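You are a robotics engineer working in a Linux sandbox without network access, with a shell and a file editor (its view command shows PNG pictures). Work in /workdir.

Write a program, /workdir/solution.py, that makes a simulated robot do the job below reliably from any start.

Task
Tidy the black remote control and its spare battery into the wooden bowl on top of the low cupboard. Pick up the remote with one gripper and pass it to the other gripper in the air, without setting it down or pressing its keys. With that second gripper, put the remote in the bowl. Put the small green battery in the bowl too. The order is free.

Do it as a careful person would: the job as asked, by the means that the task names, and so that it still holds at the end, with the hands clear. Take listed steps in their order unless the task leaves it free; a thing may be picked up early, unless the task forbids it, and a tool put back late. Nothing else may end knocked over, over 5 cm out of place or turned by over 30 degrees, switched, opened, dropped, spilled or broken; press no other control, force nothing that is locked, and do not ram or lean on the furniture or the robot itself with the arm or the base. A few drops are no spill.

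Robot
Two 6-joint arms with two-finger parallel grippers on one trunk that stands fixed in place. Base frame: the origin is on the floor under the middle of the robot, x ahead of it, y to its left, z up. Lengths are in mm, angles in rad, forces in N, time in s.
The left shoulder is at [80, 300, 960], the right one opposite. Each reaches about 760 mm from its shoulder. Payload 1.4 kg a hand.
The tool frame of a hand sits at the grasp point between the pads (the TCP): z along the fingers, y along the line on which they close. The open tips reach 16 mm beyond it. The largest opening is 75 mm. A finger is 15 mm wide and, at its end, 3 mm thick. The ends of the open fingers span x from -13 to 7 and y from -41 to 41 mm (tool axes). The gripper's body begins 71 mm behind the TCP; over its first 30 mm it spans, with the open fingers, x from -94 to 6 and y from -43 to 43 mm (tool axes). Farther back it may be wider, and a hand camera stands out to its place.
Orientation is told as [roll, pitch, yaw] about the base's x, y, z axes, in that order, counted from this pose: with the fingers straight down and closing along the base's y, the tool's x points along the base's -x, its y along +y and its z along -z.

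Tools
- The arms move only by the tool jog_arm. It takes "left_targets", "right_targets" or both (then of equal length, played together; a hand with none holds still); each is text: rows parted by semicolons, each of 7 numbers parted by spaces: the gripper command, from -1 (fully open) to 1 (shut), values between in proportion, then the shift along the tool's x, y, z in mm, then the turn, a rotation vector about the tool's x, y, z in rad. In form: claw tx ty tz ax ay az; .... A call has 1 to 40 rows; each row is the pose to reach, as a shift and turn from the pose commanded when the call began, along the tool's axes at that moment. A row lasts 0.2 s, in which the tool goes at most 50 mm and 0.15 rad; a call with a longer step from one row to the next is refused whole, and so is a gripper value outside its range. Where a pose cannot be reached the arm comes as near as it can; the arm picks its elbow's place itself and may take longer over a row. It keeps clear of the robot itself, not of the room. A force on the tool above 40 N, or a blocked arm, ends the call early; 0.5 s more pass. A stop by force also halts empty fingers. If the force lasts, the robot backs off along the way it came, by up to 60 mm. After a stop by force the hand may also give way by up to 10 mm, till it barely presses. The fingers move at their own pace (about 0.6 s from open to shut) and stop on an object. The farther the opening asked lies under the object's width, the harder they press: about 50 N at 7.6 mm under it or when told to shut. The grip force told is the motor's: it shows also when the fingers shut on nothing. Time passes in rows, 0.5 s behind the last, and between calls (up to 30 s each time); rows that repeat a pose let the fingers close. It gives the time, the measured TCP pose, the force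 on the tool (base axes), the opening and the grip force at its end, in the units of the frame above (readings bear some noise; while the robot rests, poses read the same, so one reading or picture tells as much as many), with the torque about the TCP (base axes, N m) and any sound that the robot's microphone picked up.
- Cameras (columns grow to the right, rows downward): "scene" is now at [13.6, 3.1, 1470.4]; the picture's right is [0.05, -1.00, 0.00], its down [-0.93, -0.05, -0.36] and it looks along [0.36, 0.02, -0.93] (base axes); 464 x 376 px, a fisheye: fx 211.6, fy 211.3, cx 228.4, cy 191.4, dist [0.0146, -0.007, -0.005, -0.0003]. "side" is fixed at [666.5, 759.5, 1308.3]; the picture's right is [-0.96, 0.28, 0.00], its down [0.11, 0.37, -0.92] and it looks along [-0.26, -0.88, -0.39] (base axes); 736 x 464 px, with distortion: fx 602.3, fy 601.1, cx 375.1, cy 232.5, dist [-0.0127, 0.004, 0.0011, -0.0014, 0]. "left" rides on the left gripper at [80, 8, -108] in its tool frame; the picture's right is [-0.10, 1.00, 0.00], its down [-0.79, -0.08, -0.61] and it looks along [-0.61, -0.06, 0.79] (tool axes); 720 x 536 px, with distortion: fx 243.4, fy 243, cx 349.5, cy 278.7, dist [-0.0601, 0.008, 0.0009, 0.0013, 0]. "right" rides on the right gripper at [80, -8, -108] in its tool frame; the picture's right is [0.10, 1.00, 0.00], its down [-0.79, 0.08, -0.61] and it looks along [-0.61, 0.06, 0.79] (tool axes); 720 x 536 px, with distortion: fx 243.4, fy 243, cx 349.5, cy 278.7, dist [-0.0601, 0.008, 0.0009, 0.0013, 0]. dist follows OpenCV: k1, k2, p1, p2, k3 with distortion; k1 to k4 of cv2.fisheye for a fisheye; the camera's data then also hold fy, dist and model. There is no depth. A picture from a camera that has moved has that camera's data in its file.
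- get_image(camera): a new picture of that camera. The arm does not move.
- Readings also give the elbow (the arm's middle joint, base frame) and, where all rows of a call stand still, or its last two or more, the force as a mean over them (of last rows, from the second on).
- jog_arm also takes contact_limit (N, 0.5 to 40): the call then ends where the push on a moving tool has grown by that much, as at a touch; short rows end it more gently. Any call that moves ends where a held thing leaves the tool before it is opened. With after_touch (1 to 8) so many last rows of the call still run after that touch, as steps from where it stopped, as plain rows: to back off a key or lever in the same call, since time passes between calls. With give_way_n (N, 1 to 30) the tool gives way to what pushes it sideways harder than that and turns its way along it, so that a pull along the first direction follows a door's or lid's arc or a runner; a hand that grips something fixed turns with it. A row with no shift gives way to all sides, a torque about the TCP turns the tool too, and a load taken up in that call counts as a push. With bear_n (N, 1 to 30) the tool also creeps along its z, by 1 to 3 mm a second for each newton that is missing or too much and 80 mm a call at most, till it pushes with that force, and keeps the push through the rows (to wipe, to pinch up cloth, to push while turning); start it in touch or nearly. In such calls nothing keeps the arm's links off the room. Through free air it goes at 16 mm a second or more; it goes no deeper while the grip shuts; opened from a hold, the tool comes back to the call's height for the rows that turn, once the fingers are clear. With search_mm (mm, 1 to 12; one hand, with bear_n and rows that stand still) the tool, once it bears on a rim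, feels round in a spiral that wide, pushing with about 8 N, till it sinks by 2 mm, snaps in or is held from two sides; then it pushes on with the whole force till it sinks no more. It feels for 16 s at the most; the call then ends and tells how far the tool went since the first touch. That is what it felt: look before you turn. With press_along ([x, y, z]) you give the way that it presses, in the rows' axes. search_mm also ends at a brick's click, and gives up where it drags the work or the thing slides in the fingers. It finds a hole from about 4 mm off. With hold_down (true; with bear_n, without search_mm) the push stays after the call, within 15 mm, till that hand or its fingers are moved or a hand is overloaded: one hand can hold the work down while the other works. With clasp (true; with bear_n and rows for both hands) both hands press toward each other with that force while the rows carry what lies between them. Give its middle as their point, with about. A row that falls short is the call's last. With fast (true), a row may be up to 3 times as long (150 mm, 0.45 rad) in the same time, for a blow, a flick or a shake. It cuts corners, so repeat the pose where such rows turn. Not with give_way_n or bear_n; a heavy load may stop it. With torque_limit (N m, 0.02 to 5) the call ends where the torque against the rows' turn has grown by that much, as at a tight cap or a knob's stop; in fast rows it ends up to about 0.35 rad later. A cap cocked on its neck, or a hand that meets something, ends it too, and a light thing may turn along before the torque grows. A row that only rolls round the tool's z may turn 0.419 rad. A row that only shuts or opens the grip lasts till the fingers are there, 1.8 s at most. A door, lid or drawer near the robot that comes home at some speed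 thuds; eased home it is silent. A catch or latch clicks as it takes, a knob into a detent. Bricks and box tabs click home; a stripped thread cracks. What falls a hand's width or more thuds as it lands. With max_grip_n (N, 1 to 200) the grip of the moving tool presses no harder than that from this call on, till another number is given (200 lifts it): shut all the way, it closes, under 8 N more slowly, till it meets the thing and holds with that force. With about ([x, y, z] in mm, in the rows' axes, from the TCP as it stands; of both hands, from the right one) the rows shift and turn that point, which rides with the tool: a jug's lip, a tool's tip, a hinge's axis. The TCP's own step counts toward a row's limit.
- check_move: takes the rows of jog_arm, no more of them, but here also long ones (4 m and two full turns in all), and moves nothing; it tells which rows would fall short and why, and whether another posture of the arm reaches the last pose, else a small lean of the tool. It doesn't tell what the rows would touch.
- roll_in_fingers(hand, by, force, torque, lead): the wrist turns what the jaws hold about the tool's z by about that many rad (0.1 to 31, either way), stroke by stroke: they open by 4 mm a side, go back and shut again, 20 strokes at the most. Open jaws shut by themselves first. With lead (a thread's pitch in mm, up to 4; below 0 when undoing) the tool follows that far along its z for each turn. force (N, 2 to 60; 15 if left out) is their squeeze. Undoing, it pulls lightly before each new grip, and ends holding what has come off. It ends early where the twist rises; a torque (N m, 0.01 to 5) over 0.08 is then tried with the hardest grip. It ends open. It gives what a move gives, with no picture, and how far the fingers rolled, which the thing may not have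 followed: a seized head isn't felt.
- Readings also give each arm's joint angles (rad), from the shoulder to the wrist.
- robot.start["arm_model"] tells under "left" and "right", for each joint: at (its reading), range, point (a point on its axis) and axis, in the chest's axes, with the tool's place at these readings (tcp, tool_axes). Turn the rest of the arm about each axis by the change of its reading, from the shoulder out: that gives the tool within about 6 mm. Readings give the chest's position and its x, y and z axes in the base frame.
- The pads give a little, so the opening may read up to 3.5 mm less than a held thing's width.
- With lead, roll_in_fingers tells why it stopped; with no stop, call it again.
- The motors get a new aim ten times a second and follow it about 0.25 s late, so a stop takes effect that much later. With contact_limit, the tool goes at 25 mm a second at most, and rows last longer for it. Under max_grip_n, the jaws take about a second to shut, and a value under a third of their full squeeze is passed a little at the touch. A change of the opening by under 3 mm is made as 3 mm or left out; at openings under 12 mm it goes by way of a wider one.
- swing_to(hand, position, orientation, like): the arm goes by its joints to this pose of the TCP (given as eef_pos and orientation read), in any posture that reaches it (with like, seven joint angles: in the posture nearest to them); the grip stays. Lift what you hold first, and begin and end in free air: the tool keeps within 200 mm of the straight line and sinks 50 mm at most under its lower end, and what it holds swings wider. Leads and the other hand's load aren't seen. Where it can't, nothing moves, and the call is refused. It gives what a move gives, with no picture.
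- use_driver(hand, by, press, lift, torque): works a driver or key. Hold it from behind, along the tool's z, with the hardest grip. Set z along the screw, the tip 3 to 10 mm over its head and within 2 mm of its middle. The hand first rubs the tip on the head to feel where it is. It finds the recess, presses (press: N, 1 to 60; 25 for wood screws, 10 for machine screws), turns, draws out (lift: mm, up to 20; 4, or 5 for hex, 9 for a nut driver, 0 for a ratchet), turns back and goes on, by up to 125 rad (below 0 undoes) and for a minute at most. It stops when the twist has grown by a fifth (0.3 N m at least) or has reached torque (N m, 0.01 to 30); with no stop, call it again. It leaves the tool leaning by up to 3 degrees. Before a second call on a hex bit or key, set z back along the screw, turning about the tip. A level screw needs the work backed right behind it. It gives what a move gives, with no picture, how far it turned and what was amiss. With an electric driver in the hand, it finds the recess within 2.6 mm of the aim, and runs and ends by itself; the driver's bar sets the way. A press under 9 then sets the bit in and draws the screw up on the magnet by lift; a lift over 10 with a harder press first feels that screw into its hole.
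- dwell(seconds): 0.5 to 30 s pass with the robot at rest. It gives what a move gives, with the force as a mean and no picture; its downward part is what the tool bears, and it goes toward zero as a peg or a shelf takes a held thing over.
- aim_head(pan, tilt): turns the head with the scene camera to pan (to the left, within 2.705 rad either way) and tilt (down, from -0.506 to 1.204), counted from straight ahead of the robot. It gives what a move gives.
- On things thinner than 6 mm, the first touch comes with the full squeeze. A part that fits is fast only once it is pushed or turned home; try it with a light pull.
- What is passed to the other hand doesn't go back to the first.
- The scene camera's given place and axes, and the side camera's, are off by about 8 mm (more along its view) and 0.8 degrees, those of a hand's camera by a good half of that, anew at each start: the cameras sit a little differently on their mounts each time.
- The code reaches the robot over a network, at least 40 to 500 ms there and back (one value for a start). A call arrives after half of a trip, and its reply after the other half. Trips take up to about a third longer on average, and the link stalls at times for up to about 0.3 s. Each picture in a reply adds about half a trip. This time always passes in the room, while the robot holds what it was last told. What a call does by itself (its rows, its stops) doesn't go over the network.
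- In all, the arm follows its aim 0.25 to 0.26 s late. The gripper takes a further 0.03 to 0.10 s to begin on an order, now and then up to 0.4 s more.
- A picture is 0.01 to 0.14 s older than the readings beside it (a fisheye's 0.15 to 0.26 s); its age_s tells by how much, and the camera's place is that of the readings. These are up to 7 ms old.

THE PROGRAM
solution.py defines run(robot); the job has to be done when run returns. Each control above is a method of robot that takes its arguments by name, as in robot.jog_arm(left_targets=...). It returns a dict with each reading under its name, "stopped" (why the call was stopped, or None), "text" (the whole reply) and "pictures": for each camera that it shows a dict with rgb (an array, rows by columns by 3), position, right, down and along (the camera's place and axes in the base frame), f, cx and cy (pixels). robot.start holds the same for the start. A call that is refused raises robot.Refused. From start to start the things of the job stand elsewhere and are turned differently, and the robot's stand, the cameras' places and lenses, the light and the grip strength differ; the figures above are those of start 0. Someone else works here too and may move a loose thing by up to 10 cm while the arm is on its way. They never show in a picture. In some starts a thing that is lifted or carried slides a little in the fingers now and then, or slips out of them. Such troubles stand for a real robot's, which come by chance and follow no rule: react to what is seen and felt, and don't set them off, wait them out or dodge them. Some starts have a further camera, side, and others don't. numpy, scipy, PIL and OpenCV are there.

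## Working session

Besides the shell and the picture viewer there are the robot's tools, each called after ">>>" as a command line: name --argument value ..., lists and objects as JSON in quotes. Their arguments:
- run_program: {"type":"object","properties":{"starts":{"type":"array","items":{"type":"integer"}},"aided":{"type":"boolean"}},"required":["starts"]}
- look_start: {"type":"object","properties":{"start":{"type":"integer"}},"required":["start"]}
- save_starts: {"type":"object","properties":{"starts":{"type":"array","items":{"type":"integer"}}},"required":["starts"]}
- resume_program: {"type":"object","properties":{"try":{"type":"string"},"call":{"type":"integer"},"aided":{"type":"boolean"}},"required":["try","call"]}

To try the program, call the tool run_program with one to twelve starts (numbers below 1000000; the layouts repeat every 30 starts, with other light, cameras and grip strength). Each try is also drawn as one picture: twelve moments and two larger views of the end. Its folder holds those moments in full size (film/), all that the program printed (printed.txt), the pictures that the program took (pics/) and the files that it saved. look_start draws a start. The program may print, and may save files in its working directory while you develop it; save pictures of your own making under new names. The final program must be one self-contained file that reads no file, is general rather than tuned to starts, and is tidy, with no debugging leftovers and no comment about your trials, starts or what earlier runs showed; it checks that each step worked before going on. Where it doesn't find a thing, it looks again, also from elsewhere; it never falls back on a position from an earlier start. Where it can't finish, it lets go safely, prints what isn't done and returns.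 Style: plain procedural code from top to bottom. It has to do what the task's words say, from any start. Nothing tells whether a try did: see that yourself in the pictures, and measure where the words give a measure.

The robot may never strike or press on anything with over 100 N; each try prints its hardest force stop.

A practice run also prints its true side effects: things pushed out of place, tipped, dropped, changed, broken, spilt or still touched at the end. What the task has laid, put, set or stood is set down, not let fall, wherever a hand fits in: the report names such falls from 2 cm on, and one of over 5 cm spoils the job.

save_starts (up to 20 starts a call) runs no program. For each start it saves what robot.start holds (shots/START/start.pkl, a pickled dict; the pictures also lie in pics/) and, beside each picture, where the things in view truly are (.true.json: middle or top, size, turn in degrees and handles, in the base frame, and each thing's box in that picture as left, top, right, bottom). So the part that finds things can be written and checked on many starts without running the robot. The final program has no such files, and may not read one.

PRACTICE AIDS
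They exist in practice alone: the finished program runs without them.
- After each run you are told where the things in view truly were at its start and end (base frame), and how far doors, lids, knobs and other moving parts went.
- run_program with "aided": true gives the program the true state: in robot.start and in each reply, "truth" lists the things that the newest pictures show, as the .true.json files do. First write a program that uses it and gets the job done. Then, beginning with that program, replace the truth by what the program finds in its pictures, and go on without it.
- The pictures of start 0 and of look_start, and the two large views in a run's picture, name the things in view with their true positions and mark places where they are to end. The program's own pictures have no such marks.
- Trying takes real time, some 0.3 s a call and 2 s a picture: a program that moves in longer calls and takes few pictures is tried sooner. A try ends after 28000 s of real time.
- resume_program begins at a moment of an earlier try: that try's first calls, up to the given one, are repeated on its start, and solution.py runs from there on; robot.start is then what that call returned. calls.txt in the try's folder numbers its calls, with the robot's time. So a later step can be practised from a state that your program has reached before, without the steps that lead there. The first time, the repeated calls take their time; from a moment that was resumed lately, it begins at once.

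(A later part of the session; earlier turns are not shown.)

```bash
cd /workdir; cut -c1-170 runs/011_start10/trace.txt
```

```text
#0 0s   calibrate left 1.00 [  81.3    3.3 -110. ]
#0 0s   calibrate right 0.95 [  83.2   -6.8 -106.8]
#1 3s     move left (394 302 1001 y0 p-2.4 r-0.3) err [ 0.5  1.1 -0.8] 0.2deg F [6.4 0.3 1.5] gap 75.1
#2 5s     move right (398 -303 996 y-0 p-0.3 r-0.5) err [0.  0.1 1.3] 0.1deg F [-5.4  0.4 -2.8] gap 75.1
#4 7s     move left (309 401 990 y20 p-8.3 r0.4) err [-0.7  1.4 -0.1] 0.5deg F [4.5 1.1 1.8] gap 75.1
#6 10s     move right (310 -401 988 y-20 p-7.9 r-0.3) err [ 0.  -0.8 -1.9] 0.4deg F [ 6.1 -1.3  3.2] gap 75.1
#9 12s   measure remote (675 -192 809 y92 p-0.0 r0.0) found 1.00 true [658, -201, 809] y92 t0
#9 12s   measure battery (681 -43 807 y94 p0.0 r0.0) found 1.00 true [667, -55, 807] y98 t0
#9 12s   measure bowl (603 154 909 y0 p0.0 r-0.0) found 0.88 true [588, 142, 855] y119 t0
#9 12s PICK right battery
#10 15s     open right 75 gap 75.1 force 0.0 z 988
#11 20s     move right (652 -68 894 y87 p-40.4 r-32.8) err [1.7 2.8 3.6] 0.5deg F [-9.5 -3.   0.4] gap 75.1
#12 20s   measure battery (668 -50 812 y97 p-0.0 r-0.0) found 1.00 true [667, -55, 807] y98 t0
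#12 20s   measure battery (668 -50 812 y97 p-0.0 r0.0) found 1.00 true [667, -55, 807] y98 t0
#13 23s     move right (656 -61 862 y111 p-21.6 r-32.9) err [0.7 2.4 3. ] 0.6deg F [-14.5  -5.5  -1.7] gap 75.1
#14 23s   measure battery (667 -49 810 y98 p-0.0 r0.0) found 1.00 true [667, -55, 807] y98 t0
#14 23s   measure battery (666 -51 812 y98 p0.0 r0.0) found 1.00 true [667, -55, 807] y98 t0
#15 25s     open right 27 gap 26.6 force 0.0 z 859
#16 26s     move right (663 -54 828 y111 p-21.7 r-32.5) err [ 0.7 -0.2  1.9] 0.2deg F [-12.9  -5.3   0.3] gap 26.6
#17 28s     move right (664 -55 826 y111 p-21.7 r-33.1) err [ 2.2 -1.3 12.2] 0.7deg F [-11.6  -3.1   5.2] gap 26.6
#18 29s     open right 0 gap 12.4 force 51.0 z 824
#19 31s     move right (652 -69 862 y111 p-21.8 r-32.2) err [-3.1 -2.4 -9. ] 1.3deg F [ 9.3  4.3 -1.1] gap 12.4
#19 31s SET_DOWN right
#20 37s     move right (466 -27 855 y-14 p-24.6 r-0.5) err [-2.1 -1.8 -1.1] 0.6deg F [ 6.1  4.4 -0.9] gap 12.4
#21 39s     move right (478 -26 825 y-14 p-25.6 r0.5) err [1.7 0.8 8. ] 0.8deg F [0.8 0.9 4.9] gap 12.4
#21 39s LET_GO right
#22 40s     open right 29 gap 29.5 force 0.0 z 826
#23 42s     move right (479 -25 886 y-14 p-25.5 r0.4) err [0.8 0.3 0.5] 0.2deg F [-2.5 -2.1 -1.9] gap 29.5
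#24 46s     move right (308 -400 990 y-20 p-8.0 r-0.3) err [-2.1  0.5 -0.4] 0.3deg F [ 5.7 -1.2  1.3] gap 29.5
#27 48s   measure battery (493 -23 807 y168 p-0.0 r-0.0) found 1.00 true [481, -31, 807] y-14 t68
#27 48s PICK left battery
#28 50s     open left 75 gap 75.1 force 0.1 z 989
#29 56s     move left (472 -25 899 y-15 p-25.5 r6.1) err [-0.3 -1.9  3.6] 0.8deg F [ 3.3 -3.1  2.4] gap 75.1
#30 56s   measure battery (482 -17 806 y161 p-0.0 r0.0) found 1.00 true [481, -31, 807] y-14 t68
#30 56s   measure battery (482 -17 806 y161 p-0.0 r0.0) found 1.00 true [481, -31, 807] y-14 t68
#31 58s     move left (470 -12 848 y-19 p-24.5 r0.2) err [-0.7  1.4 -5.1] 0.5deg F [ 7.3 -6.3 -0.6] gap 75.1
#32 58s   measure battery (484 -23 802 y162 p-0.0 r0.0) found 1.00 true [481, -31, 807] y-14 t68
#32 58s   measure battery (484 -23 802 y162 p-0.1 r0.0) found 1.00 true [481, -31, 807] y-14 t68
#33 60s     open left 40 gap 40.0 force 0.1 z 847
#34 61s     move left (482 -22 818 y-18 p-25.3 r-0.2) err [ 1.5 -0.8  1.3] 0.5deg F [ 2.9 -1.8 -0.2] gap 40.0
#35 63s     move left (482 -22 815 y-18 p-25.5 r-0.2) err [ 1.4 -0.7 10.8] 0.6deg F [ 0.3 -0.6  7.4] gap 40.0
#36 64s     open left 0 gap 12.8 force 50.4 z 814
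#37 65s     move left (473 -16 863 y-19 p-25.6 r0.8) err [-0.8 -1.1 -0. ] 0.4deg F [ 8.2 -6.   0.1] gap 12.4
#37 65s LAY_IN_BOWL left battery
#38 71s     move left (611 183 962 y-100 p-6.3 r22.1) err [ 1.   0.9 -0.1] 0.5deg F [-5.8  0.9 -0.6] gap 12.4
#39 71s   measure bowl (590 146 907 y0 p1.6 r3.5) found 0.93 true [588, 142, 855] y119 t0
#39 71s   measure bowl (590 146 907 y0 p1.6 r3.5) found 0.93 true [588, 142, 855] y119 t0
#40 75s     move left (594 178 835 y-99 p-2.9 r15.9) err [-1.7  0.8 -1.2] 0.1deg F [-0.8  0.1  1.6] gap 12.4
#40 75s LET_GO left
#41 76s     open left 29 gap 29.5 force 0.1 z 834
#42 79s     move left (594 179 978 y-100 p-3.1 r21.1) err [ 0.4  0.7 -1.4] 0.3deg F [-0.3 -0.3 -1.2] gap 29.5
#43 80s     open left 75 gap 75.1 force 0.1 z 981
#44 80s   in_bowl battery True true [591, 182, 826] y217 t76
#45 85s     move left (313 400 989 y20 p-8.7 r-0.1) err [ 3.   0.3 -0.9] 0.7deg F [5.  0.8 1.9] gap 75.1
#45 85s DRAW_NEARER right remote
#46 86s     open right 75 gap 74.9 force 0.1 z 990
#47 89s     move right (619 -201 941 y10 p-35.6 r-0.1) err [3.  1.  2.6] 0.6deg F [-1.8  0.  -0.2] gap 74.9
#48 89s   measure remote (665 -198 808 y91 p0.3 r5.4) found 1.00 true [658, -201, 809] y92 t0
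#48 89s   measure remote (666 -198 808 y91 p0.3 r5.4) found 1.00 true [658, -201, 809] y92 t0
#49 92s     open right 0 gap 0.0 force 39.1 z 940
#50 93s     move right (708 -250 860 y10 p-45.8 r-0.1) err [ 3.1 -0.5  4.6] 0.8deg F [9.4 0.4 0. ] gap 0.0
#51 93s   measure remote (663 -198 809 y91 p0.1 r2.5) found 0.95 true [658, -201, 809] y92 t0
#51 93s   measure remote (663 -198 809 y91 p0.2 r2.7) found 0.95 true [658, -201, 809] y92 t0
#52 95s     move right (702 -250 850 y10 p-44.2 r0.2) err [-1.  -0.5 -6.2] 0.8deg F [ 7.6  0.2 -0.9] gap 0.0
#53 96s     move right (702 -250 819 y10 p-44.8 r0.1) err [-0.8 -0.6  1.1] 0.2deg F [-6.   0.2  3.7] gap 0.0
#54 101s     move right (617 -263 820 y9 p-46.0 r0.1) err [2.7 1.9 2.1] 1.0deg F [ 9.3  1.4 -1.5] gap 0.0
#55 102s     move right (626 -261 823 y9 p-46.3 r0.1) err [0.7 0.6 2.8] 0.3deg F [-6.5  0.1  1.4] gap 0.0
#56 103s     move right (626 -260 881 y9 p-46.1 r0.1) err [ 0.2  1.2 -1.3] 0.2deg F [ 0.   0.8 -4.4] gap 0.0
#57 106s     move right (309 -399 991 y-20 p-8.2 r-0.1) err [-1.4  1.2  1. ] 0.3deg F [-0.1  1.8 -0.1] gap 0.0
#60 108s   measure remote (620 -195 809 y66 p0.0 r0.0) found 1.00 true [603, -204, 809] y66 t0
#60 108s PICK right remote
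#61 110s     open right 75 gap 75.1 force 0.1 z 991
#62 114s     move right (581 -288 893 y67 p-38.0 r-1.1) err [ 1.8 -2.   1. ] 0.9deg F [-11.9   2.   -1.9] gap 75.1
#63 114s   measure remote (608 -193 799 y66 p0.1 r-1.3) found 0.98 true [603, -204, 809] y66 t0
#63 114s   measure remote (608 -193 799 y66 p0.1 r-1.3) found 0.98 true [603, -204, 809] y66 t0
#64 116s     move right (570 -269 834 y66 p-37.7 r-0.5) err [-1.8  1.5 -8.8] 0.9deg F [ 2.  -0.2 -0.8] gap 75.1
#65 116s   measure remote (608 -192 805 y66 p-0.2 r-1.1) found 1.00 true [603, -204, 809] y66 t0
#65 116s   measure remote (608 -192 805 y66 p-0.1 r-1.2) found 0.98 true [603, -204, 809] y66 t0
#66 117s     open right 75 gap 75.1 force 0.1 z 835
#67 118s     move right (577 -258 817 y67 p-38.2 r-1.1) err [-1.1  1.2 -0.1] 0.3deg F [-4.9  0.7  2.9] gap 74.9
#68 120s     move right (577 -258 816 y67 p-38.6 r-1.0) err [-0.9  0.4 11.4] 0.6deg F [ 1.2 -1.7  6.3] gap 75.1
#69 121s     open right 0 gap 47.5 force 50.6 z 816
#70 123s     move right (568 -274 858 y66 p-38.3 r0.1) err [-3.1 -1.6 -5.1] 1.2deg F [-0.9  0.8 -3.8] gap 47.5
#70 123s PASS_REMOTE
#71 123s   measure remote (597 -209 846 y65 p0.9 r-0.1) found 1.00 true [593, -217, 849] y65 t1
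#72 126s     move right (461 -136 883 y94 p-38.4 r1.4) err [-2.8 -3.2 -4.3] 1.2deg F [ 9.2  1.9 -1.3] gap 47.5
#73 127s     open left 75 gap 75.1 force 0.1 z 988
#74 132s     move left (448 7 950 y-85 p-26.0 r-0.6) err [-0.8 -2.1 -0.2] 0.4deg F [ 0.9 -0.1 -0.1] gap 75.1
#75 132s   measure remote (453 -79 862 y89 p-0.8 r3.4) found 0.99 true [456, -77, 874] y94 t2
#76 134s     move left (455 -16 903 y-90 p-24.3 r-3.5) err [-0.2 -1.1  0.7] 0.4deg F [-1.   2.1  0.8] gap 75.1
#77 134s   measure remote (454 -82 866 y89 p-0.3 r2.4) found 0.98 true [456, -77, 874] y94 t2
#78 136s     move left (454 -26 867 y-90 p-24.7 r-3.1) err [-0.8 -0.5 -0.8] 0.4deg F [-0.1  0.2  1.2] gap 75.1
#79 138s     open left 0 gap 47.5 force 51.3 z 867
#80 139s     open right 75 gap 75.1 force 0.0 z 883
#81 141s     move right (462 -156 943 y94 p-38.1 r1.0) err [-0.1 -0.3  4.1] 0.6deg F [ 0.6  0.3 -1.5] gap 75.1
#82 145s     move right (308 -399 990 y-20 p-7.8 r0.1) err [-2.1  0.6 -0.5] 0.3deg F [ 5.3 -1.7  3.4] gap 75.1
#82 145s LAY_IN_BOWL left remote
#83 145s   measure remote (452 -80 860 y89 p-3.8 r3.0) found 0.94 true [453, -76, 870] y94 t2
#84 153s     move left (533 127 948 y16 p-22.8 r-1.6) err [-3.9  0.3 -9.4] 1.8deg F [-5.8  1.6 -4.3] gap 47.5
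#85 153s   measure bowl (587 146 906 y0 p2.7 r3.5) found 0.81 true [588, 142, 855] y119 t0
#85 153s   measure bowl (587 146 906 y0 p2.8 r3.5) found 0.79 true [588, 142, 855] y119 t0
#86 155s     move left (538 126 880 y17 p-24.2 r-2.7) err [ 4.4 -1.1 -2.2] 1.0deg F [2.2 0.  1.7] gap 47.5
#86 155s LET_GO left
#87 156s     open left 64 gap 64.4 force 0.1 z 880
#88 158s     move left (537 126 968 y17 p-24.0 r-2.6) err [ 1.6 -0.7  2.2] 0.3deg F [ 2.8 -1.2  1.4] gap 64.4
#89 159s     open left 75 gap 75.1 force 0.1 z 967
#90 159s   in_bowl remote True true [585, 140, 882] y200 t8
#91 163s     move left (310 401 990 y20 p-7.8 r0.1) err [-0.4  1.3 -0.2] 0.3deg F [5.8 1.1 3. ] gap 75.1
#91 163s PRINT The remote is in the bowl.
#91 163s PRINT The battery is in the bowl.
```

>>> run_program --starts '[36,37,38,42,43,44,46,47,48,49,50,51]' --aided true

```text
start 36: the program ran to its end; ended at 124 s after 60 calls; force stops 0; side effects: none; picture: runs/012_start36/film.png
truly, at the start (base frame, mm): remote control middle [513.0, -241.0, 809.0], turned 93.0 degrees; wooden salad bowl middle [486.0, 155.0, 855.0], turned -112.0 degrees; rechargeable battery middle [431.0, -46.0, 807.0], turned -54.0 degrees; remote control power key middle [447.0, -244.0, 820.0], slid to -0.0 (shut 0.0, open 2.0); remote control channel key middle [481.0, -243.0, 820.0], slid to -0.0 (shut 0.0, open 2.0); remote control volume up key middle [515.0, -241.0, 820.0], slid to -0.0 (shut 0.0, open 2.0); remote control volume down key middle [549.0, -239.0, 820.0], slid to -0.0 (shut 0.0, open 2.0); slate coaster middle [563.0, 398.0, 809.0], turned -93.0 degrees; left games cupboard drawer middle [493.0, 325.0, 671.0], slid to 0.0 (shut 0.0, open 300.0); slate coaster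 middle [562.0, 401.0, 803.0], turned -90.0 degrees; right games cupboard drawer middle [493.0, -125.0, 671.0], slid to 0.0 (shut 0.0, open 300.0); film disc middle [615.0, 511.0, 801.0], turned -180.0 degrees
truly, at the end (base frame, mm): remote control middle [535.0, 191.0, 882.0], turned -133.0 degrees; wooden salad bowl middle [537.0, 187.0, 855.0], turned -112.0 degrees; rechargeable battery middle [534.0, 173.0, 815.0], turned 146.0 degrees; remote control volume down key middle [509.0, 212.0, 898.0], slid to -0.0 (shut 0.0, open 2.0); slate coaster middle [563.0, 398.0, 809.0], turned -93.0 degrees; slate coaster middle [562.0, 401.0, 803.0], turned -90.0 degrees; remote control volume up key middle [534.0, 190.0, 893.0], slid to -0.0 (shut 0.0, open 2.0); remote control channel key middle [559.0, 167.0, 889.0], slid to -0.0 (shut 0.0, open 2.0); left games cupboard drawer middle [493.0, 325.0, 671.0], slid to 0.0 (shut 0.0, open 300.0); film disc middle [615.0, 511.0, 801.0], turned -180.0 degrees; remote control power key middle [584.0, 145.0, 884.0], slid to -0.0 (shut 0.0, open 2.0)
truly, parts that move: remote control power key slides from 0 (shut) to 2 (open) mm: -0 at the start, -0 to -0 on the way, -0 at the end; remote control channel key slides from 0 (shut) to 2 (open) mm: -0 at the start, -0 to -0 on the way, -0 at the end; remote control volume up key slides from 0 (shut) to 2 (open) mm: -0 at the start, -0 to -0 on the way, -0 at the end; remote control volume down key slides from 0 (shut) to 2 (open) mm: -0 at the start, -0 to -0 on the way, -0 at the end; left games cupboard drawer slides from 0 (shut) to 300 (open) mm: 0 at the start, 0 to 0 on the way, 0 at the end; right games cupboard drawer slides from 0 (shut) to 300 (open) mm: 0 at the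 start, 0 to 0 on the way, 0 at the end; lounge blind slat 29 turns from -75 (shut) to 75 (open) degrees: -22 at the start, -22 to -22 on the way, -22 at the end; lounge blind slat 28 turns from -75 (shut) to 75 (open) degrees: -22 at the start, -22 to -22 on the way, -22 at the end
The remote is in the bowl.
The battery is in the bowl.

start 37: the program ran to its end; ended at 128 s after 65 calls; force stops 0; side effects: none; picture: runs/012_start37/film.png
truly, at the start (base frame, mm): remote control middle [403.0, -166.0, 809.0], turned 72.0 degrees; wooden salad bowl middle [450.0, 221.0, 855.0], turned -172.0 degrees; rechargeable battery middle [483.0, -56.0, 807.0], turned -110.0 degrees; remote control volume down key middle [437.0, -177.0, 820.0], slid to -0.0 (shut 0.0, open 2.0); remote control volume up key middle [405.0, -167.0, 820.0], slid to -0.0 (shut 0.0, open 2.0); remote control channel key middle [372.0, -156.0, 820.0], slid to -0.0 (shut 0.0, open 2.0); remote control power key middle [340.0, -146.0, 820.0], slid to -0.0 (shut 0.0, open 2.0); left games cupboard drawer middle [443.0, 375.0, 671.0], slid to 0.0 (shut 0.0, open 300.0); slate coaster middle [583.0, 423.0, 809.0], turned -93.0 degrees; slate coaster middle [582.0, 426.0, 803.0], turned -90.0 degrees; right games cupboard drawer middle [443.0, -75.0, 671.0], slid to 0.0 (shut 0.0, open 300.0); film disc middle [635.0, 535.0, 801.0], turned -180.0 degrees
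truly, at the end (base frame, mm): remote control middle [424.0, 148.0, 882.0], turned -32.0 degrees; wooden salad bowl middle [429.0, 150.0, 855.0], turned -174.0 degrees; rechargeable battery middle [404.0, 150.0, 815.0], turned 22.0 degrees; remote control power key middle [460.0, 205.0, 881.0], slid to -0.0 (shut 0.0, open 2.0); remote control channel key middle [442.0, 176.0, 887.0], slid to -0.0 (shut 0.0, open 2.0); remote control volume up key middle [425.0, 147.0, 893.0], slid to -0.0 (shut 0.0, open 2.0); remote control volume down key middle [408.0, 118.0, 899.0], slid to -0.0 (shut 0.0, open 2.0); slate coaster middle [583.0, 423.0, 809.0], turned -93.0 degrees; slate coaster middle [582.0, 426.0, 803.0], turned -90.0 degrees; left games cupboard drawer middle [443.0, 375.0, 671.0], slid to 0.0 (shut 0.0, open 300.0); film disc middle [635.0, 535.0, 801.0], turned -180.0 degrees
truly, parts that move: remote control volume down key slides from 0 (shut) to 2 (open) mm: -0 at the start, -0 to -0 on the way, -0 at the end; remote control volume up key slides from 0 (shut) to 2 (open) mm: -0 at the start, -0 to -0 on the way, -0 at the end; remote control channel key slides from 0 (shut) to 2 (open) mm: -0 at the start, -0 to -0 on the way, -0 at the end; remote control power key slides from 0 (shut) to 2 (open) mm: -0 at the start, -0 to -0 on the way, -0 at the end; left games cupboard drawer slides from 0 (shut) to 300 (open) mm: 0 at the start, 0 to 0 on the way, 0 at the end; right games cupboard drawer slides from 0 (shut) to 300 (open) mm: 0 at the start, 0 to 0 on the way, 0 at the end; lounge blind slat 29 turns from -75 (shut) to 75 (open) degrees: -22 at the start, -22 to -22 on the way, -22 at the end; lounge blind slat 28 turns from -75 (shut) to 75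 (open) degrees: -22 at the start, -22 to -22 on the way, -22 at the end
Setback with the battery: the bowl is not where it was
The remote is in the bowl.
The battery is in the bowl.

start 38: the program ran to its end; ended at 100 s after 59 calls; force stops 0; side effects: none; picture: runs/012_start38/film.png
truly, at the start (base frame, mm): remote control middle [559.0, -266.0, 809.0], turned 51.0 degrees; wooden salad bowl middle [587.0, 144.0, 855.0], turned 47.0 degrees; rechargeable battery middle [488.0, -103.0, 807.0], turned 110.0 degrees; remote control power key middle [508.0, -224.0, 820.0], slid to -0.0 (shut 0.0, open 2.0); remote control channel key middle [534.0, -246.0, 820.0], slid to -0.0 (shut 0.0, open 2.0); remote control volume up key middle [561.0, -267.0, 820.0], slid to -0.0 (shut 0.0, open 2.0); remote control volume down key middle [587.0, -289.0, 820.0], slid to -0.0 (shut 0.0, open 2.0); left games cupboard drawer middle [493.0, 325.0, 671.0], slid to 0.0 (shut 0.0, open 300.0); right games cupboard drawer middle [493.0, -125.0, 671.0], slid to 0.0 (shut 0.0, open 300.0); slate coaster middle [685.0, 398.0, 809.0], turned -93.0 degrees; slate coaster middle [684.0, 401.0, 803.0], turned -90.0 degrees; film disc middle [737.0, 511.0, 801.0], turned -180.0 degrees
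truly, at the end (base frame, mm): remote control middle [588.0, 145.0, 884.0], turned -130.0 degrees; wooden salad bowl middle [587.0, 144.0, 855.0], turned 47.0 degrees; rechargeable battery middle [578.0, 127.0, 815.0], turned 137.0 degrees; remote control volume down key middle [560.0, 168.0, 895.0], slid to -0.0 (shut 0.0, open 2.0); left games cupboard drawer middle [493.0, 325.0, 671.0], slid to 0.0 (shut 0.0, open 300.0); remote control volume up key middle [586.0, 146.0, 895.0], slid to -0.0 (shut 0.0, open 2.0); slate coaster middle [685.0, 398.0, 809.0], turned -93.0 degrees; slate coaster middle [684.0, 401.0, 803.0], turned -90.0 degrees; remote control channel key middle [612.0, 125.0, 895.0], slid to -0.0 (shut 0.0, open 2.0)
truly, parts that move: remote control power key slides from 0 (shut) to 2 (open) mm: -0 at the start, -0 to -0 on the way, -0 at the end; remote control channel key slides from 0 (shut) to 2 (open) mm: -0 at the start, -0 to -0 on the way, -0 at the end; remote control volume up key slides from 0 (shut) to 2 (open) mm: -0 at the start, -0 to -0 on the way, -0 at the end; remote control volume down key slides from 0 (shut) to 2 (open) mm: -0 at the start, -0 to -0 on the way, -0 at the end; left games cupboard drawer slides from 0 (shut) to 300 (open) mm: 0 at the start, 0 to 0 on the way, 0 at the end; right games cupboard drawer slides from 0 (shut) to 300 (open) mm: 0 at the start, 0 to 0 on the way, 0 at the end; lounge blind slat 29 turns from -75 (shut) to 75 (open) degrees: -22 at the start, -22 to -22 on the way, -22 at the end; lounge blind slat 28 turns from -75 (shut) to 75 (open) degrees: -22 at the start, -22 to -22 on the way, -22 at the end
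The remote is in the bowl.
The battery is in the bowl.

start 42: the program ran to its end; ended at 26 s after 13 calls; force stops 0; side effects: salad bowl is still touched; picture: runs/012_start42/film.png
truly, at the start (base frame, mm): remote control middle [567.0, -178.0, 809.0], turned 151.0 degrees; wooden salad bowl middle [505.0, 187.0, 855.0], turned 180.0 degrees; rechargeable battery middle [415.0, 40.0, 807.0], turned 139.0 degrees; remote control power key middle [535.0, -236.0, 820.0], slid to -0.0 (shut 0.0, open 2.0); remote control channel key middle [552.0, -206.0, 820.0], slid to -0.0 (shut 0.0, open 2.0); remote control volume up key middle [568.0, -176.0, 820.0], slid to -0.0 (shut 0.0, open 2.0); remote control volume down key middle [584.0, -146.0, 820.0], slid to -0.0 (shut 0.0, open 2.0); left games cupboard drawer middle [493.0, 325.0, 671.0], slid to 0.0 (shut 0.0, open 300.0); right games cupboard drawer middle [493.0, -125.0, 671.0], slid to 0.0 (shut 0.0, open 300.0); slate coaster middle [633.0, 322.0, 809.0], turned -93.0 degrees; slate coaster middle [632.0, 325.0, 803.0], turned -90.0 degrees; film disc middle [685.0, 435.0, 801.0], turned -180.0 degrees
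truly, at the end (base frame, mm): remote control middle [567.0, -178.0, 809.0], turned 151.0 degrees; wooden salad bowl middle [505.0, 101.0, 856.0], turned 180.0 degrees; rechargeable battery middle [415.0, 40.0, 807.0], turned 139.0 degrees; remote control volume down key middle [584.0, -146.0, 820.0], slid to -0.0 (shut 0.0, open 2.0); remote control volume up key middle [568.0, -176.0, 820.0], slid to -0.0 (shut 0.0, open 2.0); remote control channel key middle [552.0, -206.0, 820.0], slid to -0.0 (shut 0.0, open 2.0); right games cupboard drawer middle [493.0, -125.0, 671.0], slid to 0.0 (shut 0.0, open 300.0); remote control power key middle [535.0, -236.0, 820.0], slid to -0.0 (shut 0.0, open 2.0); slate coaster middle [633.0, 322.0, 809.0], turned -93.0 degrees; slate coaster middle [632.0, 325.0, 803.0], turned -90.0 degrees; left games cupboard drawer middle [493.0, 325.0, 671.0], slid to 0.0 (shut 0.0, open 300.0)
truly, parts that move: remote control power key slides from 0 (shut) to 2 (open) mm: -0 at the start, -0 to -0 on the way, -0 at the end; remote control channel key slides from 0 (shut) to 2 (open) mm: -0 at the start, -0 to -0 on the way, -0 at the end; remote control volume up key slides from 0 (shut) to 2 (open) mm: -0 at the start, -0 to -0 on the way, -0 at the end; remote control volume down key slides from 0 (shut) to 2 (open) mm: -0 at the start, -0 to -0 on the way, -0 at the end; left games cupboard drawer slides from 0 (shut) to 300 (open) mm: 0 at the start, 0 to 0 on the way, 0 at the end; right games cupboard drawer slides from 0 (shut) to 300 (open) mm: 0 at the start, 0 to 0 on the way, 0 at the end
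Setback with the battery: the battery is not where it was
CRASH ine 303, in move
    play(rig, hand, rows)
    ~~~~^^^^^^^^^^^^^^^^^
  File "solution.py", line 256, in play
    rig.now = rig.robot.jog_arm(**{hand + "_targets": rows})
              ~~~~~~~~~~~~~~~~~^^^^^^^^^^^^^^^^^^^^^^^^^^^^^
  File "solution.py", line 1079, in call
    try: r = getattr(s.r, name)(**kw)
             ~~~~~~~~~~~~~~~~~~^^^^^^
    return self._answer()
           ~~~~~~~~~~~~^^
Refused: row 1 steps farther than a row can; nothing moved

start 43: the program ran to its end; ended at 108 s after 58 calls; force stops 0; side effects: none; picture: runs/012_start43/film.png
truly, at the start (base frame, mm): remote control middle [543.0, -184.0, 809.0], turned -10.0 degrees; wooden salad bowl middle [443.0, 226.0, 855.0], turned -86.0 degrees; rechargeable battery middle [544.0, 26.0, 807.0], turned -2.0 degrees; remote control volume down key middle [537.0, -219.0, 820.0], slid to -0.0 (shut 0.0, open 2.0); remote control volume up key middle [543.0, -186.0, 820.0], slid to -0.0 (shut 0.0, open 2.0); remote control channel key middle [549.0, -153.0, 820.0], slid to -0.0 (shut 0.0, open 2.0); left games cupboard drawer middle [493.0, 325.0, 671.0], slid to 0.0 (shut 0.0, open 300.0); remote control power key middle [555.0, -119.0, 820.0], slid to -0.0 (shut 0.0, open 2.0); slate coaster middle [633.0, 351.0, 809.0], turned -93.0 degrees; slate coaster middle [632.0, 354.0, 803.0], turned -90.0 degrees; right games cupboard drawer middle [493.0, -125.0, 671.0], slid to 0.0 (shut 0.0, open 300.0); film disc middle [685.0, 463.0, 801.0], turned -180.0 degrees
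truly, at the end (base frame, mm): remote control middle [434.0, 235.0, 881.0], turned 59.0 degrees; wooden salad bowl middle [443.0, 226.0, 855.0], turned -86.0 degrees; rechargeable battery middle [443.0, 246.0, 815.0], turned -13.0 degrees; remote control power key middle [385.0, 263.0, 917.0], slid to -0.0 (shut 0.0, open 2.0); remote control channel key middle [412.0, 247.0, 904.0], slid to -0.0 (shut 0.0, open 2.0); remote control volume up key middle [439.0, 232.0, 891.0], slid to -0.0 (shut 0.0, open 2.0); remote control volume down key middle [467.0, 216.0, 878.0], slid to -0.0 (shut 0.0, open 2.0); slate coaster middle [633.0, 351.0, 809.0], turned -93.0 degrees; left games cupboard drawer middle [493.0, 325.0, 671.0], slid to 0.0 (shut 0.0, open 300.0); slate coaster middle [632.0, 354.0, 803.0], turned -90.0 degrees; film disc middle [685.0, 463.0, 801.0], turned -180.0 degrees
truly, parts that move: remote control volume down key slides from 0 (shut) to 2 (open) mm: -0 at the start, -0 to -0 on the way, -0 at the end; remote control volume up key slides from 0 (shut) to 2 (open) mm: -0 at the start, -0 to -0 on the way, -0 at the end; remote control channel key slides from 0 (shut) to 2 (open) mm: -0 at the start, -0 to -0 on the way, -0 at the end; left games cupboard drawer slides from 0 (shut) to 300 (open) mm: 0 at the start, 0 to 0 on the way, 0 at the end; remote control power key slides from 0 (shut) to 2 (open) mm: -0 at the start, -0 to -0 on the way, -0 at the end; right games cupboard drawer slides from 0 (shut) to 300 (open) mm: 0 at the start, 0 to 0 on the way, 0 at the end; lounge blind slat 29 turns from -75 (shut) to 75 (open) degrees: -22 at the start, -22 to -22 on the way, -22 at the end; lounge blind slat 28 turns from -75 (shut) to 75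 (open) degrees: -22 at the start, -22 to -22 on the way, -22 at the end
The remote is in the bowl.
The battery is in the bowl.

start 44: the program ran to its end; ended at 96 s after 58 calls; force stops 0; side effects: none; picture: runs/012_start44/film.png
truly, at the start (base frame, mm): remote control middle [563.0, -216.0, 809.0], turned 2.0 degrees; wooden salad bowl middle [574.0, 171.0, 855.0], turned 67.0 degrees; rechargeable battery middle [352.0, 23.0, 807.0], turned 55.0 degrees; remote control volume down key middle [564.0, -252.0, 820.0], slid to -0.0 (shut 0.0, open 2.0); remote control volume up key middle [563.0, -218.0, 820.0], slid to -0.0 (shut 0.0, open 2.0); remote control channel key middle [562.0, -184.0, 820.0], slid to -0.0 (shut 0.0, open 2.0); left games cupboard drawer middle [443.0, 325.0, 671.0], slid to 0.0 (shut 0.0, open 300.0); remote control power key middle [561.0, -150.0, 820.0], slid to -0.0 (shut 0.0, open 2.0); slate coaster middle [618.0, 398.0, 809.0], turned -93.0 degrees; slate coaster middle [617.0, 401.0, 803.0], turned -90.0 degrees; right games cupboard drawer middle [443.0, -125.0, 671.0], slid to 0.0 (shut 0.0, open 300.0); film disc middle [670.0, 511.0, 801.0], turned -180.0 degrees
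truly, at the end (base frame, mm): remote control middle [572.0, 174.0, 881.0], turned 48.0 degrees; wooden salad bowl middle [574.0, 171.0, 855.0], turned 67.0 degrees; rechargeable battery middle [589.0, 185.0, 815.0], turned -3.0 degrees; remote control power key middle [524.0, 217.0, 901.0], slid to -0.0 (shut 0.0, open 2.0); remote control channel key middle [549.0, 194.0, 897.0], slid to -0.0 (shut 0.0, open 2.0); left games cupboard drawer middle [443.0, 325.0, 671.0], slid to 0.0 (shut 0.0, open 300.0); slate coaster middle [618.0, 398.0, 809.0], turned -93.0 degrees; remote control volume up key middle [574.0, 171.0, 892.0], slid to -0.0 (shut 0.0, open 2.0); remote control volume down key middle [599.0, 149.0, 888.0], slid to -0.0 (shut 0.0, open 2.0); film disc middle [670.0, 511.0, 801.0], turned -180.0 degrees; right games cupboard drawer middle [443.0, -125.0, 671.0], slid to 0.0 (shut 0.0, open 300.0)
truly, parts that move: remote control volume down key slides from 0 (shut) to 2 (open) mm: -0 at the start, -0 to -0 on the way, -0 at the end; remote control volume up key slides from 0 (shut) to 2 (open) mm: -0 at the start, -0 to -0 on the way, -0 at the end; remote control channel key slides from 0 (shut) to 2 (open) mm: -0 at the start, -0 to -0 on the way, -0 at the end; left games cupboard drawer slides from 0 (shut) to 300 (open) mm: 0 at the start, 0 to 0 on the way, 0 at the end; remote control power key slides from 0 (shut) to 2 (open) mm: -0 at the start, -0 to -0 on the way, -0 at the end; right games cupboard drawer slides from 0 (shut) to 300 (open) mm: 0 at the start, 0 to 0 on the way, 0 at the end; lounge blind slat 29 turns from -75 (shut) to 75 (open) degrees: -22 at the start, -22 to -22 on the way, -22 at the end; lounge blind slat 28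 turns from -75 (shut) to 75 (open) degrees: -22 at the start, -22 to -22 on the way, -22 at the end
The remote is in the bowl.
The battery is in the bowl.

start 46: the program ran to its end; ended at 104 s after 59 calls; force stops 0; side effects: none; picture: runs/012_start46/film.png
truly, at the start (base frame, mm): remote control middle [399.0, -132.0, 809.0], turned -155.0 degrees; wooden salad bowl middle [502.0, 199.0, 855.0], turned 173.0 degrees; rechargeable battery middle [532.0, 12.0, 807.0], turned -57.0 degrees; remote control power key middle [426.0, -192.0, 820.0], slid to -0.0 (shut 0.0, open 2.0); remote control channel key middle [412.0, -161.0, 820.0], slid to -0.0 (shut 0.0, open 2.0); remote control volume up key middle [398.0, -130.0, 820.0], slid to -0.0 (shut 0.0, open 2.0); remote control volume down key middle [384.0, -99.0, 820.0], slid to -0.0 (shut 0.0, open 2.0); left games cupboard drawer middle [493.0, 325.0, 671.0], slid to 0.0 (shut 0.0, open 300.0); right games cupboard drawer middle [493.0, -125.0, 671.0], slid to 0.0 (shut 0.0, open 300.0); slate coaster middle [598.0, 398.0, 809.0], turned -93.0 degrees; film disc middle [651.0, 511.0, 801.0], turned -180.0 degrees
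truly, at the end (base frame, mm): remote control middle [501.0, 195.0, 882.0], turned -78.0 degrees; wooden salad bowl middle [502.0, 199.0, 855.0], turned 173.0 degrees; rechargeable battery middle [500.0, 194.0, 815.0], turned 161.0 degrees; remote control volume down key middle [466.0, 188.0, 896.0], slid to -0.0 (shut 0.0, open 2.0); remote control volume up key middle [499.0, 195.0, 893.0], slid to -0.0 (shut 0.0, open 2.0); remote control channel key middle [532.0, 202.0, 890.0], slid to -0.0 (shut 0.0, open 2.0); remote control power key middle [566.0, 209.0, 887.0], slid to -0.0 (shut 0.0, open 2.0); slate coaster middle [598.0, 398.0, 809.0], turned -93.0 degrees; slate coaster middle [597.0, 401.0, 803.0], turned -90.0 degrees; left games cupboard drawer middle [493.0, 325.0, 671.0], slid to 0.0 (shut 0.0, open 300.0); film disc middle [651.0, 511.0, 801.0], turned -180.0 degrees
truly, parts that move: remote control power key slides from 0 (shut) to 2 (open) mm: -0 at the start, -0 to -0 on the way, -0 at the end; remote control channel key slides from 0 (shut) to 2 (open) mm: -0 at the start, -0 to -0 on the way, -0 at the end; remote control volume up key slides from 0 (shut) to 2 (open) mm: -0 at the start, -0 to -0 on the way, -0 at the end; remote control volume down key slides from 0 (shut) to 2 (open) mm: -0 at the start, -0 to -0 on the way, -0 at the end; left games cupboard drawer slides from 0 (shut) to 300 (open) mm: 0 at the start, 0 to 0 on the way, 0 at the end; right games cupboard drawer slides from 0 (shut) to 300 (open) mm: 0 at the start, 0 to 0 on the way, 0 at the end; lounge blind slat 29 turns from -75 (shut) to 75 (open) degrees: -22 at the start, -22 to -22 on the way, -22 at the end; lounge blind slat 28 turns from -75 (shut) to 75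 (open) degrees: -22 at the start, -22 to -22 on the way, -22 at the end
The remote is in the bowl.
The battery is in the bowl.

start 47: the program ran to its end; ended at 115 s after 59 calls; force stops 0; side effects: none; picture: runs/012_start47/film.png
truly, at the start (base frame, mm): remote control middle [521.0, -279.0, 809.0], turned -166.0 degrees; wooden salad bowl middle [520.0, 211.0, 855.0], turned -89.0 degrees; rechargeable battery middle [497.0, 7.0, 807.0], turned -126.0 degrees; remote control volume up key middle [521.0, -277.0, 820.0], slid to -0.0 (shut 0.0, open 2.0); remote control volume down key middle [513.0, -244.0, 820.0], slid to -0.0 (shut 0.0, open 2.0); remote control channel key middle [529.0, -310.0, 820.0], slid to -0.0 (shut 0.0, open 2.0); remote control power key middle [537.0, -343.0, 820.0], slid to -0.0 (shut 0.0, open 2.0); left games cupboard drawer middle [493.0, 325.0, 671.0], slid to 0.0 (shut 0.0, open 300.0); right games cupboard drawer middle [493.0, -125.0, 671.0], slid to 0.0 (shut 0.0, open 300.0); slate coaster middle [594.0, 398.0, 809.0], turned -93.0 degrees; slate coaster middle [593.0, 401.0, 803.0], turned -90.0 degrees; film disc middle [646.0, 511.0, 801.0], turned -180.0 degrees
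truly, at the end (base frame, mm): remote control middle [518.0, 214.0, 882.0], turned 25.0 degrees; wooden salad bowl middle [520.0, 211.0, 855.0], turned -89.0 degrees; rechargeable battery middle [519.0, 217.0, 815.0], turned -154.0 degrees; remote control power key middle [490.0, 272.0, 900.0], slid to -0.0 (shut 0.0, open 2.0); remote control channel key middle [505.0, 241.0, 897.0], slid to -0.0 (shut 0.0, open 2.0); remote control volume up key middle [519.0, 211.0, 893.0], slid to -0.0 (shut 0.0, open 2.0); remote control volume down key middle [534.0, 180.0, 890.0], slid to -0.0 (shut 0.0, open 2.0); slate coaster middle [594.0, 398.0, 809.0], turned -93.0 degrees; slate coaster middle [593.0, 401.0, 803.0], turned -90.0 degrees; left games cupboard drawer middle [493.0, 325.0, 671.0], slid to 0.0 (shut 0.0, open 300.0); film disc middle [646.0, 511.0, 801.0], turned -180.0 degrees
truly, parts that move: remote control volume up key slides from 0 (shut) to 2 (open) mm: -0 at the start, -0 to -0 on the way, -0 at the end; remote control volume down key slides from 0 (shut) to 2 (open) mm: -0 at the start, -0 to -0 on the way, -0 at the end; remote control channel key slides from 0 (shut) to 2 (open) mm: -0 at the start, -0 to -0 on the way, -0 at the end; remote control power key slides from 0 (shut) to 2 (open) mm: -0 at the start, -0 to -0 on the way, -0 at the end; left games cupboard drawer slides from 0 (shut) to 300 (open) mm: 0 at the start, 0 to 0 on the way, 0 at the end; right games cupboard drawer slides from 0 (shut) to 300 (open) mm: 0 at the start, 0 to 0 on the way, 0 at the end; lounge blind slat 29 turns from -75 (shut) to 75 (open) degrees: -22 at the start, -22 to -22 on the way, -22 at the end; lounge blind slat 28 turns from -75 (shut) to 75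 (open) degrees: -22 at the start, -22 to -22 on the way, -22 at the end
The remote is in the bowl.
The battery is in the bowl.

start 48: the program ran to its end; ended at 138 s after 65 calls; force stops 0; side effects: none; picture: runs/012_start48/film.png
truly, at the start (base frame, mm): remote control middle [495.0, -276.0, 809.0], turned 27.0 degrees; wooden salad bowl middle [551.0, 134.0, 855.0], turned 83.0 degrees; rechargeable battery middle [428.0, -45.0, 807.0], turned -118.0 degrees; remote control channel key middle [480.0, -248.0, 820.0], slid to -0.0 (shut 0.0, open 2.0); remote control volume up key middle [496.0, -278.0, 820.0], slid to -0.0 (shut 0.0, open 2.0); remote control power key middle [465.0, -217.0, 820.0], slid to -0.0 (shut 0.0, open 2.0); remote control volume down key middle [512.0, -308.0, 820.0], slid to -0.0 (shut 0.0, open 2.0); left games cupboard drawer middle [493.0, 325.0, 671.0], slid to 0.0 (shut 0.0, open 300.0); slate coaster middle [633.0, 333.0, 809.0], turned -93.0 degrees; slate coaster middle [632.0, 336.0, 803.0], turned -90.0 degrees; right games cupboard drawer middle [493.0, -125.0, 671.0], slid to 0.0 (shut 0.0, open 300.0); film disc middle [685.0, 445.0, 801.0], turned -180.0 degrees
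truly, at the end (base frame, mm): remote control middle [608.0, 51.0, 883.0], turned -122.0 degrees; wooden salad bowl middle [604.0, 49.0, 855.0], turned 86.0 degrees; rechargeable battery middle [599.0, 35.0, 815.0], turned 143.0 degrees; left games cupboard drawer middle [493.0, 325.0, 671.0], slid to 0.0 (shut 0.0, open 300.0); slate coaster middle [633.0, 333.0, 809.0], turned -93.0 degrees; film disc middle [685.0, 445.0, 801.0], turned -180.0 degrees; remote control volume down key middle [577.0, 69.0, 891.0], slid to -0.0 (shut 0.0, open 2.0)
truly, parts that move: remote control channel key slides from 0 (shut) to 2 (open) mm: -0 at the start, -0 to -0 on the way, -0 at the end; remote control volume up key slides from 0 (shut) to 2 (open) mm: -0 at the start, -0 to -0 on the way, -0 at the end; remote control power key slides from 0 (shut) to 2 (open) mm: -0 at the start, -0 to -0 on the way, -0 at the end; remote control volume down key slides from 0 (shut) to 2 (open) mm: -0 at the start, -0 to -0 on the way, -0 at the end; left games cupboard drawer slides from 0 (shut) to 300 (open) mm: 0 at the start, 0 to 0 on the way, 0 at the end; right games cupboard drawer slides from 0 (shut) to 300 (open) mm: 0 at the start, 0 to 0 on the way, 0 at the end; lounge blind slat 29 turns from -75 (shut) to 75 (open) degrees: -22 at the start, -22 to -22 on the way, -22 at the end; lounge blind slat 28 turns from -75 (shut) to 75 (open) degrees: -22 at the start, -22 to -22 on the way, -22 at the end
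Setback with the battery: the bowl is not where it was
The remote is in the bowl.
The battery is in the bowl.

start 49: the program ran to its end; ended at 96 s after 56 calls; force stops 0; side effects: remote is still touched; picture: runs/012_start49/film.png
truly, at the start (base frame, mm): remote control middle [462.0, -203.0, 809.0], turned -28.0 degrees; wooden salad bowl middle [465.0, 142.0, 855.0], turned -44.0 degrees; rechargeable battery middle [563.0, -68.0, 807.0], turned 100.0 degrees; remote control volume down key middle [445.0, -235.0, 820.0], slid to -0.0 (shut 0.0, open 2.0); remote control volume up key middle [461.0, -205.0, 820.0], slid to -0.0 (shut 0.0, open 2.0); remote control channel key middle [477.0, -175.0, 820.0], slid to -0.0 (shut 0.0, open 2.0); remote control power key middle [493.0, -145.0, 820.0], slid to -0.0 (shut 0.0, open 2.0); left games cupboard drawer middle [493.0, 325.0, 671.0], slid to 0.0 (shut 0.0, open 300.0); right games cupboard drawer middle [493.0, -125.0, 671.0], slid to 0.0 (shut 0.0, open 300.0); slate coaster middle [579.0, 398.0, 809.0], turned -93.0 degrees; slate coaster middle [578.0, 401.0, 803.0], turned -90.0 degrees; film disc middle [631.0, 511.0, 801.0], turned -180.0 degrees
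truly, at the end (base frame, mm): remote control middle [355.0, 414.0, 982.0], turned 108.0 degrees; wooden salad bowl middle [465.0, 142.0, 855.0], turned -44.0 degrees; rechargeable battery middle [461.0, 139.0, 815.0], turned 148.0 degrees; remote control power key middle [298.0, 396.0, 1012.0], slid to -0.0 (shut 0.0, open 2.0); remote control channel key middle [329.0, 406.0, 1002.0], slid to -0.0 (shut 0.0, open 2.0); remote control volume up key middle [360.0, 416.0, 992.0], slid to -0.0 (shut 0.0, open 2.0); remote control volume down key middle [391.0, 426.0, 982.0], slid to -0.0 (shut 0.0, open 2.0); slate coaster middle [579.0, 398.0, 809.0], turned -93.0 degrees; left games cupboard drawer middle [493.0, 325.0, 671.0], slid to 0.0 (shut 0.0, open 300.0); film disc middle [631.0, 511.0, 801.0], turned -180.0 degrees
truly, parts that move: remote control volume down key slides from 0 (shut) to 2 (open) mm: -0 at the start, -0 to -0 on the way, -0 at the end; remote control volume up key slides from 0 (shut) to 2 (open) mm: -0 at the start, -0 to -0 on the way, -0 at the end; remote control channel key slides from 0 (shut) to 2 (open) mm: -0 at the start, -0 to -0 on the way, -0 at the end; remote control power key slides from 0 (shut) to 2 (open) mm: -0 at the start, -0 to -0 on the way, -0 at the end; left games cupboard drawer slides from 0 (shut) to 300 (open) mm: 0 at the start, 0 to 0 on the way, 0 at the end; right games cupboard drawer slides from 0 (shut) to 300 (open) mm: 0 at the start, 0 to 0 on the way, 0 at the end; lounge blind slat 29 turns from -75 (shut) to 75 (open) degrees: -22 at the start, -22 to -22 on the way, -22 at the end
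Setback with the remote: the bowl is out of reach
Setback with the remote: the bowl is out of reach
Setback with the remote: the bowl is out of reach
Setback with the remote: the bowl is out of reach
Setback with the remote: the bowl is out of reach
Not done: the remote is not in the bowl.
The battery is in the bowl.

start 50: the program ran to its end; ended at 96 s after 58 calls; force stops 0; side effects: none; picture: runs/012_start50/film.png
truly, at the start (base frame, mm): remote control middle [621.0, -167.0, 809.0], turned 169.0 degrees; wooden salad bowl middle [503.0, 238.0, 855.0], turned 22.0 degrees; rechargeable battery middle [455.0, 1.0, 807.0], turned -89.0 degrees; remote control power key middle [608.0, -232.0, 820.0], slid to -0.0 (shut 0.0, open 2.0); remote control channel key middle [615.0, -198.0, 820.0], slid to -0.0 (shut 0.0, open 2.0); remote control volume up key middle [621.0, -165.0, 820.0], slid to -0.0 (shut 0.0, open 2.0); left games cupboard drawer middle [493.0, 375.0, 671.0], slid to 0.0 (shut 0.0, open 300.0); remote control volume down key middle [628.0, -132.0, 820.0], slid to -0.0 (shut 0.0, open 2.0); right games cupboard drawer middle [493.0, -75.0, 671.0], slid to 0.0 (shut 0.0, open 300.0); slate coaster middle [676.0, 448.0, 809.0], turned -93.0 degrees; slate coaster middle [675.0, 451.0, 803.0], turned -90.0 degrees
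truly, at the end (base frame, mm): remote control middle [499.0, 239.0, 883.0], turned -32.0 degrees; wooden salad bowl middle [503.0, 238.0, 855.0], turned 22.0 degrees; rechargeable battery middle [500.0, 237.0, 815.0], turned -83.0 degrees; remote control channel key middle [517.0, 266.0, 893.0], slid to -0.0 (shut 0.0, open 2.0); remote control volume up key middle [500.0, 237.0, 895.0], slid to -0.0 (shut 0.0, open 2.0); remote control power key middle [535.0, 294.0, 891.0], slid to -0.0 (shut 0.0, open 2.0); remote control volume down key middle [482.0, 208.0, 897.0], slid to -0.0 (shut 0.0, open 2.0); left games cupboard drawer middle [493.0, 375.0, 671.0], slid to 0.0 (shut 0.0, open 300.0); slate coaster middle [676.0, 448.0, 809.0], turned -93.0 degrees
truly, parts that move: remote control power key slides from 0 (shut) to 2 (open) mm: -0 at the start, -0 to -0 on the way, -0 at the end; remote control channel key slides from 0 (shut) to 2 (open) mm: -0 at the start, -0 to -0 on the way, -0 at the end; remote control volume up key slides from 0 (shut) to 2 (open) mm: -0 at the start, -0 to -0 on the way, -0 at the end; left games cupboard drawer slides from 0 (shut) to 300 (open) mm: 0 at the start, 0 to 0 on the way, 0 at the end; remote control volume down key slides from 0 (shut) to 2 (open) mm: -0 at the start, -0 to -0 on the way, -0 at the end; right games cupboard drawer slides from 0 (shut) to 300 (open) mm: 0 at the start, 0 to 0 on the way, 0 at the end; lounge blind slat 29 turns from -75 (shut) to 75 (open) degrees: -22 at the start, -22 to -22 on the way, -22 at the end; lounge blind slat 28 turns from -75 (shut) to 75 (open) degrees: -22 at the start, -22 to -22 on the way, -22 at the end
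The remote is in the bowl.
The battery is in the bowl.

start 51: the program ran to its end; ended at 100 s after 59 calls; force stops 0; side effects: none; picture: runs/012_start51/film.png
truly, at the start (base frame, mm): remote control middle [524.0, -180.0, 809.0], turned -148.0 degrees; wooden salad bowl middle [413.0, 263.0, 855.0], turned 180.0 degrees; rechargeable battery middle [383.0, 75.0, 807.0], turned -77.0 degrees; remote control channel key middle [541.0, -207.0, 820.0], slid to -0.0 (shut 0.0, open 2.0); remote control power key middle [559.0, -236.0, 820.0], slid to -0.0 (shut 0.0, open 2.0); remote control volume up key middle [523.0, -178.0, 820.0], slid to -0.0 (shut 0.0, open 2.0); slate coaster middle [541.0, 398.0, 809.0], turned -93.0 degrees; slate coaster middle [540.0, 401.0, 803.0], turned -90.0 degrees; remote control volume down key middle [505.0, -149.0, 820.0], slid to -0.0 (shut 0.0, open 2.0); left games cupboard drawer middle [443.0, 325.0, 671.0], slid to 0.0 (shut 0.0, open 300.0); right games cupboard drawer middle [443.0, -125.0, 671.0], slid to 0.0 (shut 0.0, open 300.0); film disc middle [593.0, 511.0, 801.0], turned -180.0 degrees
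truly, at the end (base frame, mm): remote control middle [412.0, 265.0, 883.0], turned 15.0 degrees; wooden salad bowl middle [412.0, 263.0, 855.0], turned 179.0 degrees; rechargeable battery middle [406.0, 255.0, 815.0], turned 1.0 degrees; remote control power key middle [394.0, 328.0, 897.0], slid to -0.0 (shut 0.0, open 2.0); remote control channel key middle [403.0, 295.0, 896.0], slid to -0.0 (shut 0.0, open 2.0); remote control volume up key middle [412.0, 262.0, 894.0], slid to -0.0 (shut 0.0, open 2.0); remote control volume down key middle [421.0, 230.0, 893.0], slid to -0.0 (shut 0.0, open 2.0); slate coaster middle [541.0, 398.0, 809.0], turned -93.0 degrees; slate coaster middle [540.0, 401.0, 803.0], turned -90.0 degrees; left games cupboard drawer middle [443.0, 325.0, 671.0], slid to 0.0 (shut 0.0, open 300.0); film disc middle [593.0, 511.0, 801.0], turned -180.0 degrees; right games cupboard drawer middle [443.0, -125.0, 671.0], slid to 0.0 (shut 0.0, open 300.0)
truly, parts that move: remote control channel key slides from 0 (shut) to 2 (open) mm: -0 at the start, -0 to -0 on the way, -0 at the end; remote control power key slides from 0 (shut) to 2 (open) mm: -0 at the start, -0 to -0 on the way, -0 at the end; remote control volume up key slides from 0 (shut) to 2 (open) mm: -0 at the start, -0 to -0 on the way, -0 at the end; remote control volume down key slides from 0 (shut) to 2 (open) mm: -0 at the start, -0 to -0 on the way, -0 at the end; left games cupboard drawer slides from 0 (shut) to 300 (open) mm: 0 at the start, 0 to 0 on the way, 0 at the end; right games cupboard drawer slides from 0 (shut) to 300 (open) mm: 0 at the start, 0 to 0 on the way, 0 at the end; lounge blind slat 29 turns from -75 (shut) to 75 (open) degrees: -22 at the start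, -22 to -22 on the way, -22 at the end; lounge blind slat 28 turns from -75 (shut) to 75 (open) degrees: -22 at the start, -22 to -22 on the way, -22 at the end
The remote is in the bowl.
The battery is in the bowl.
```

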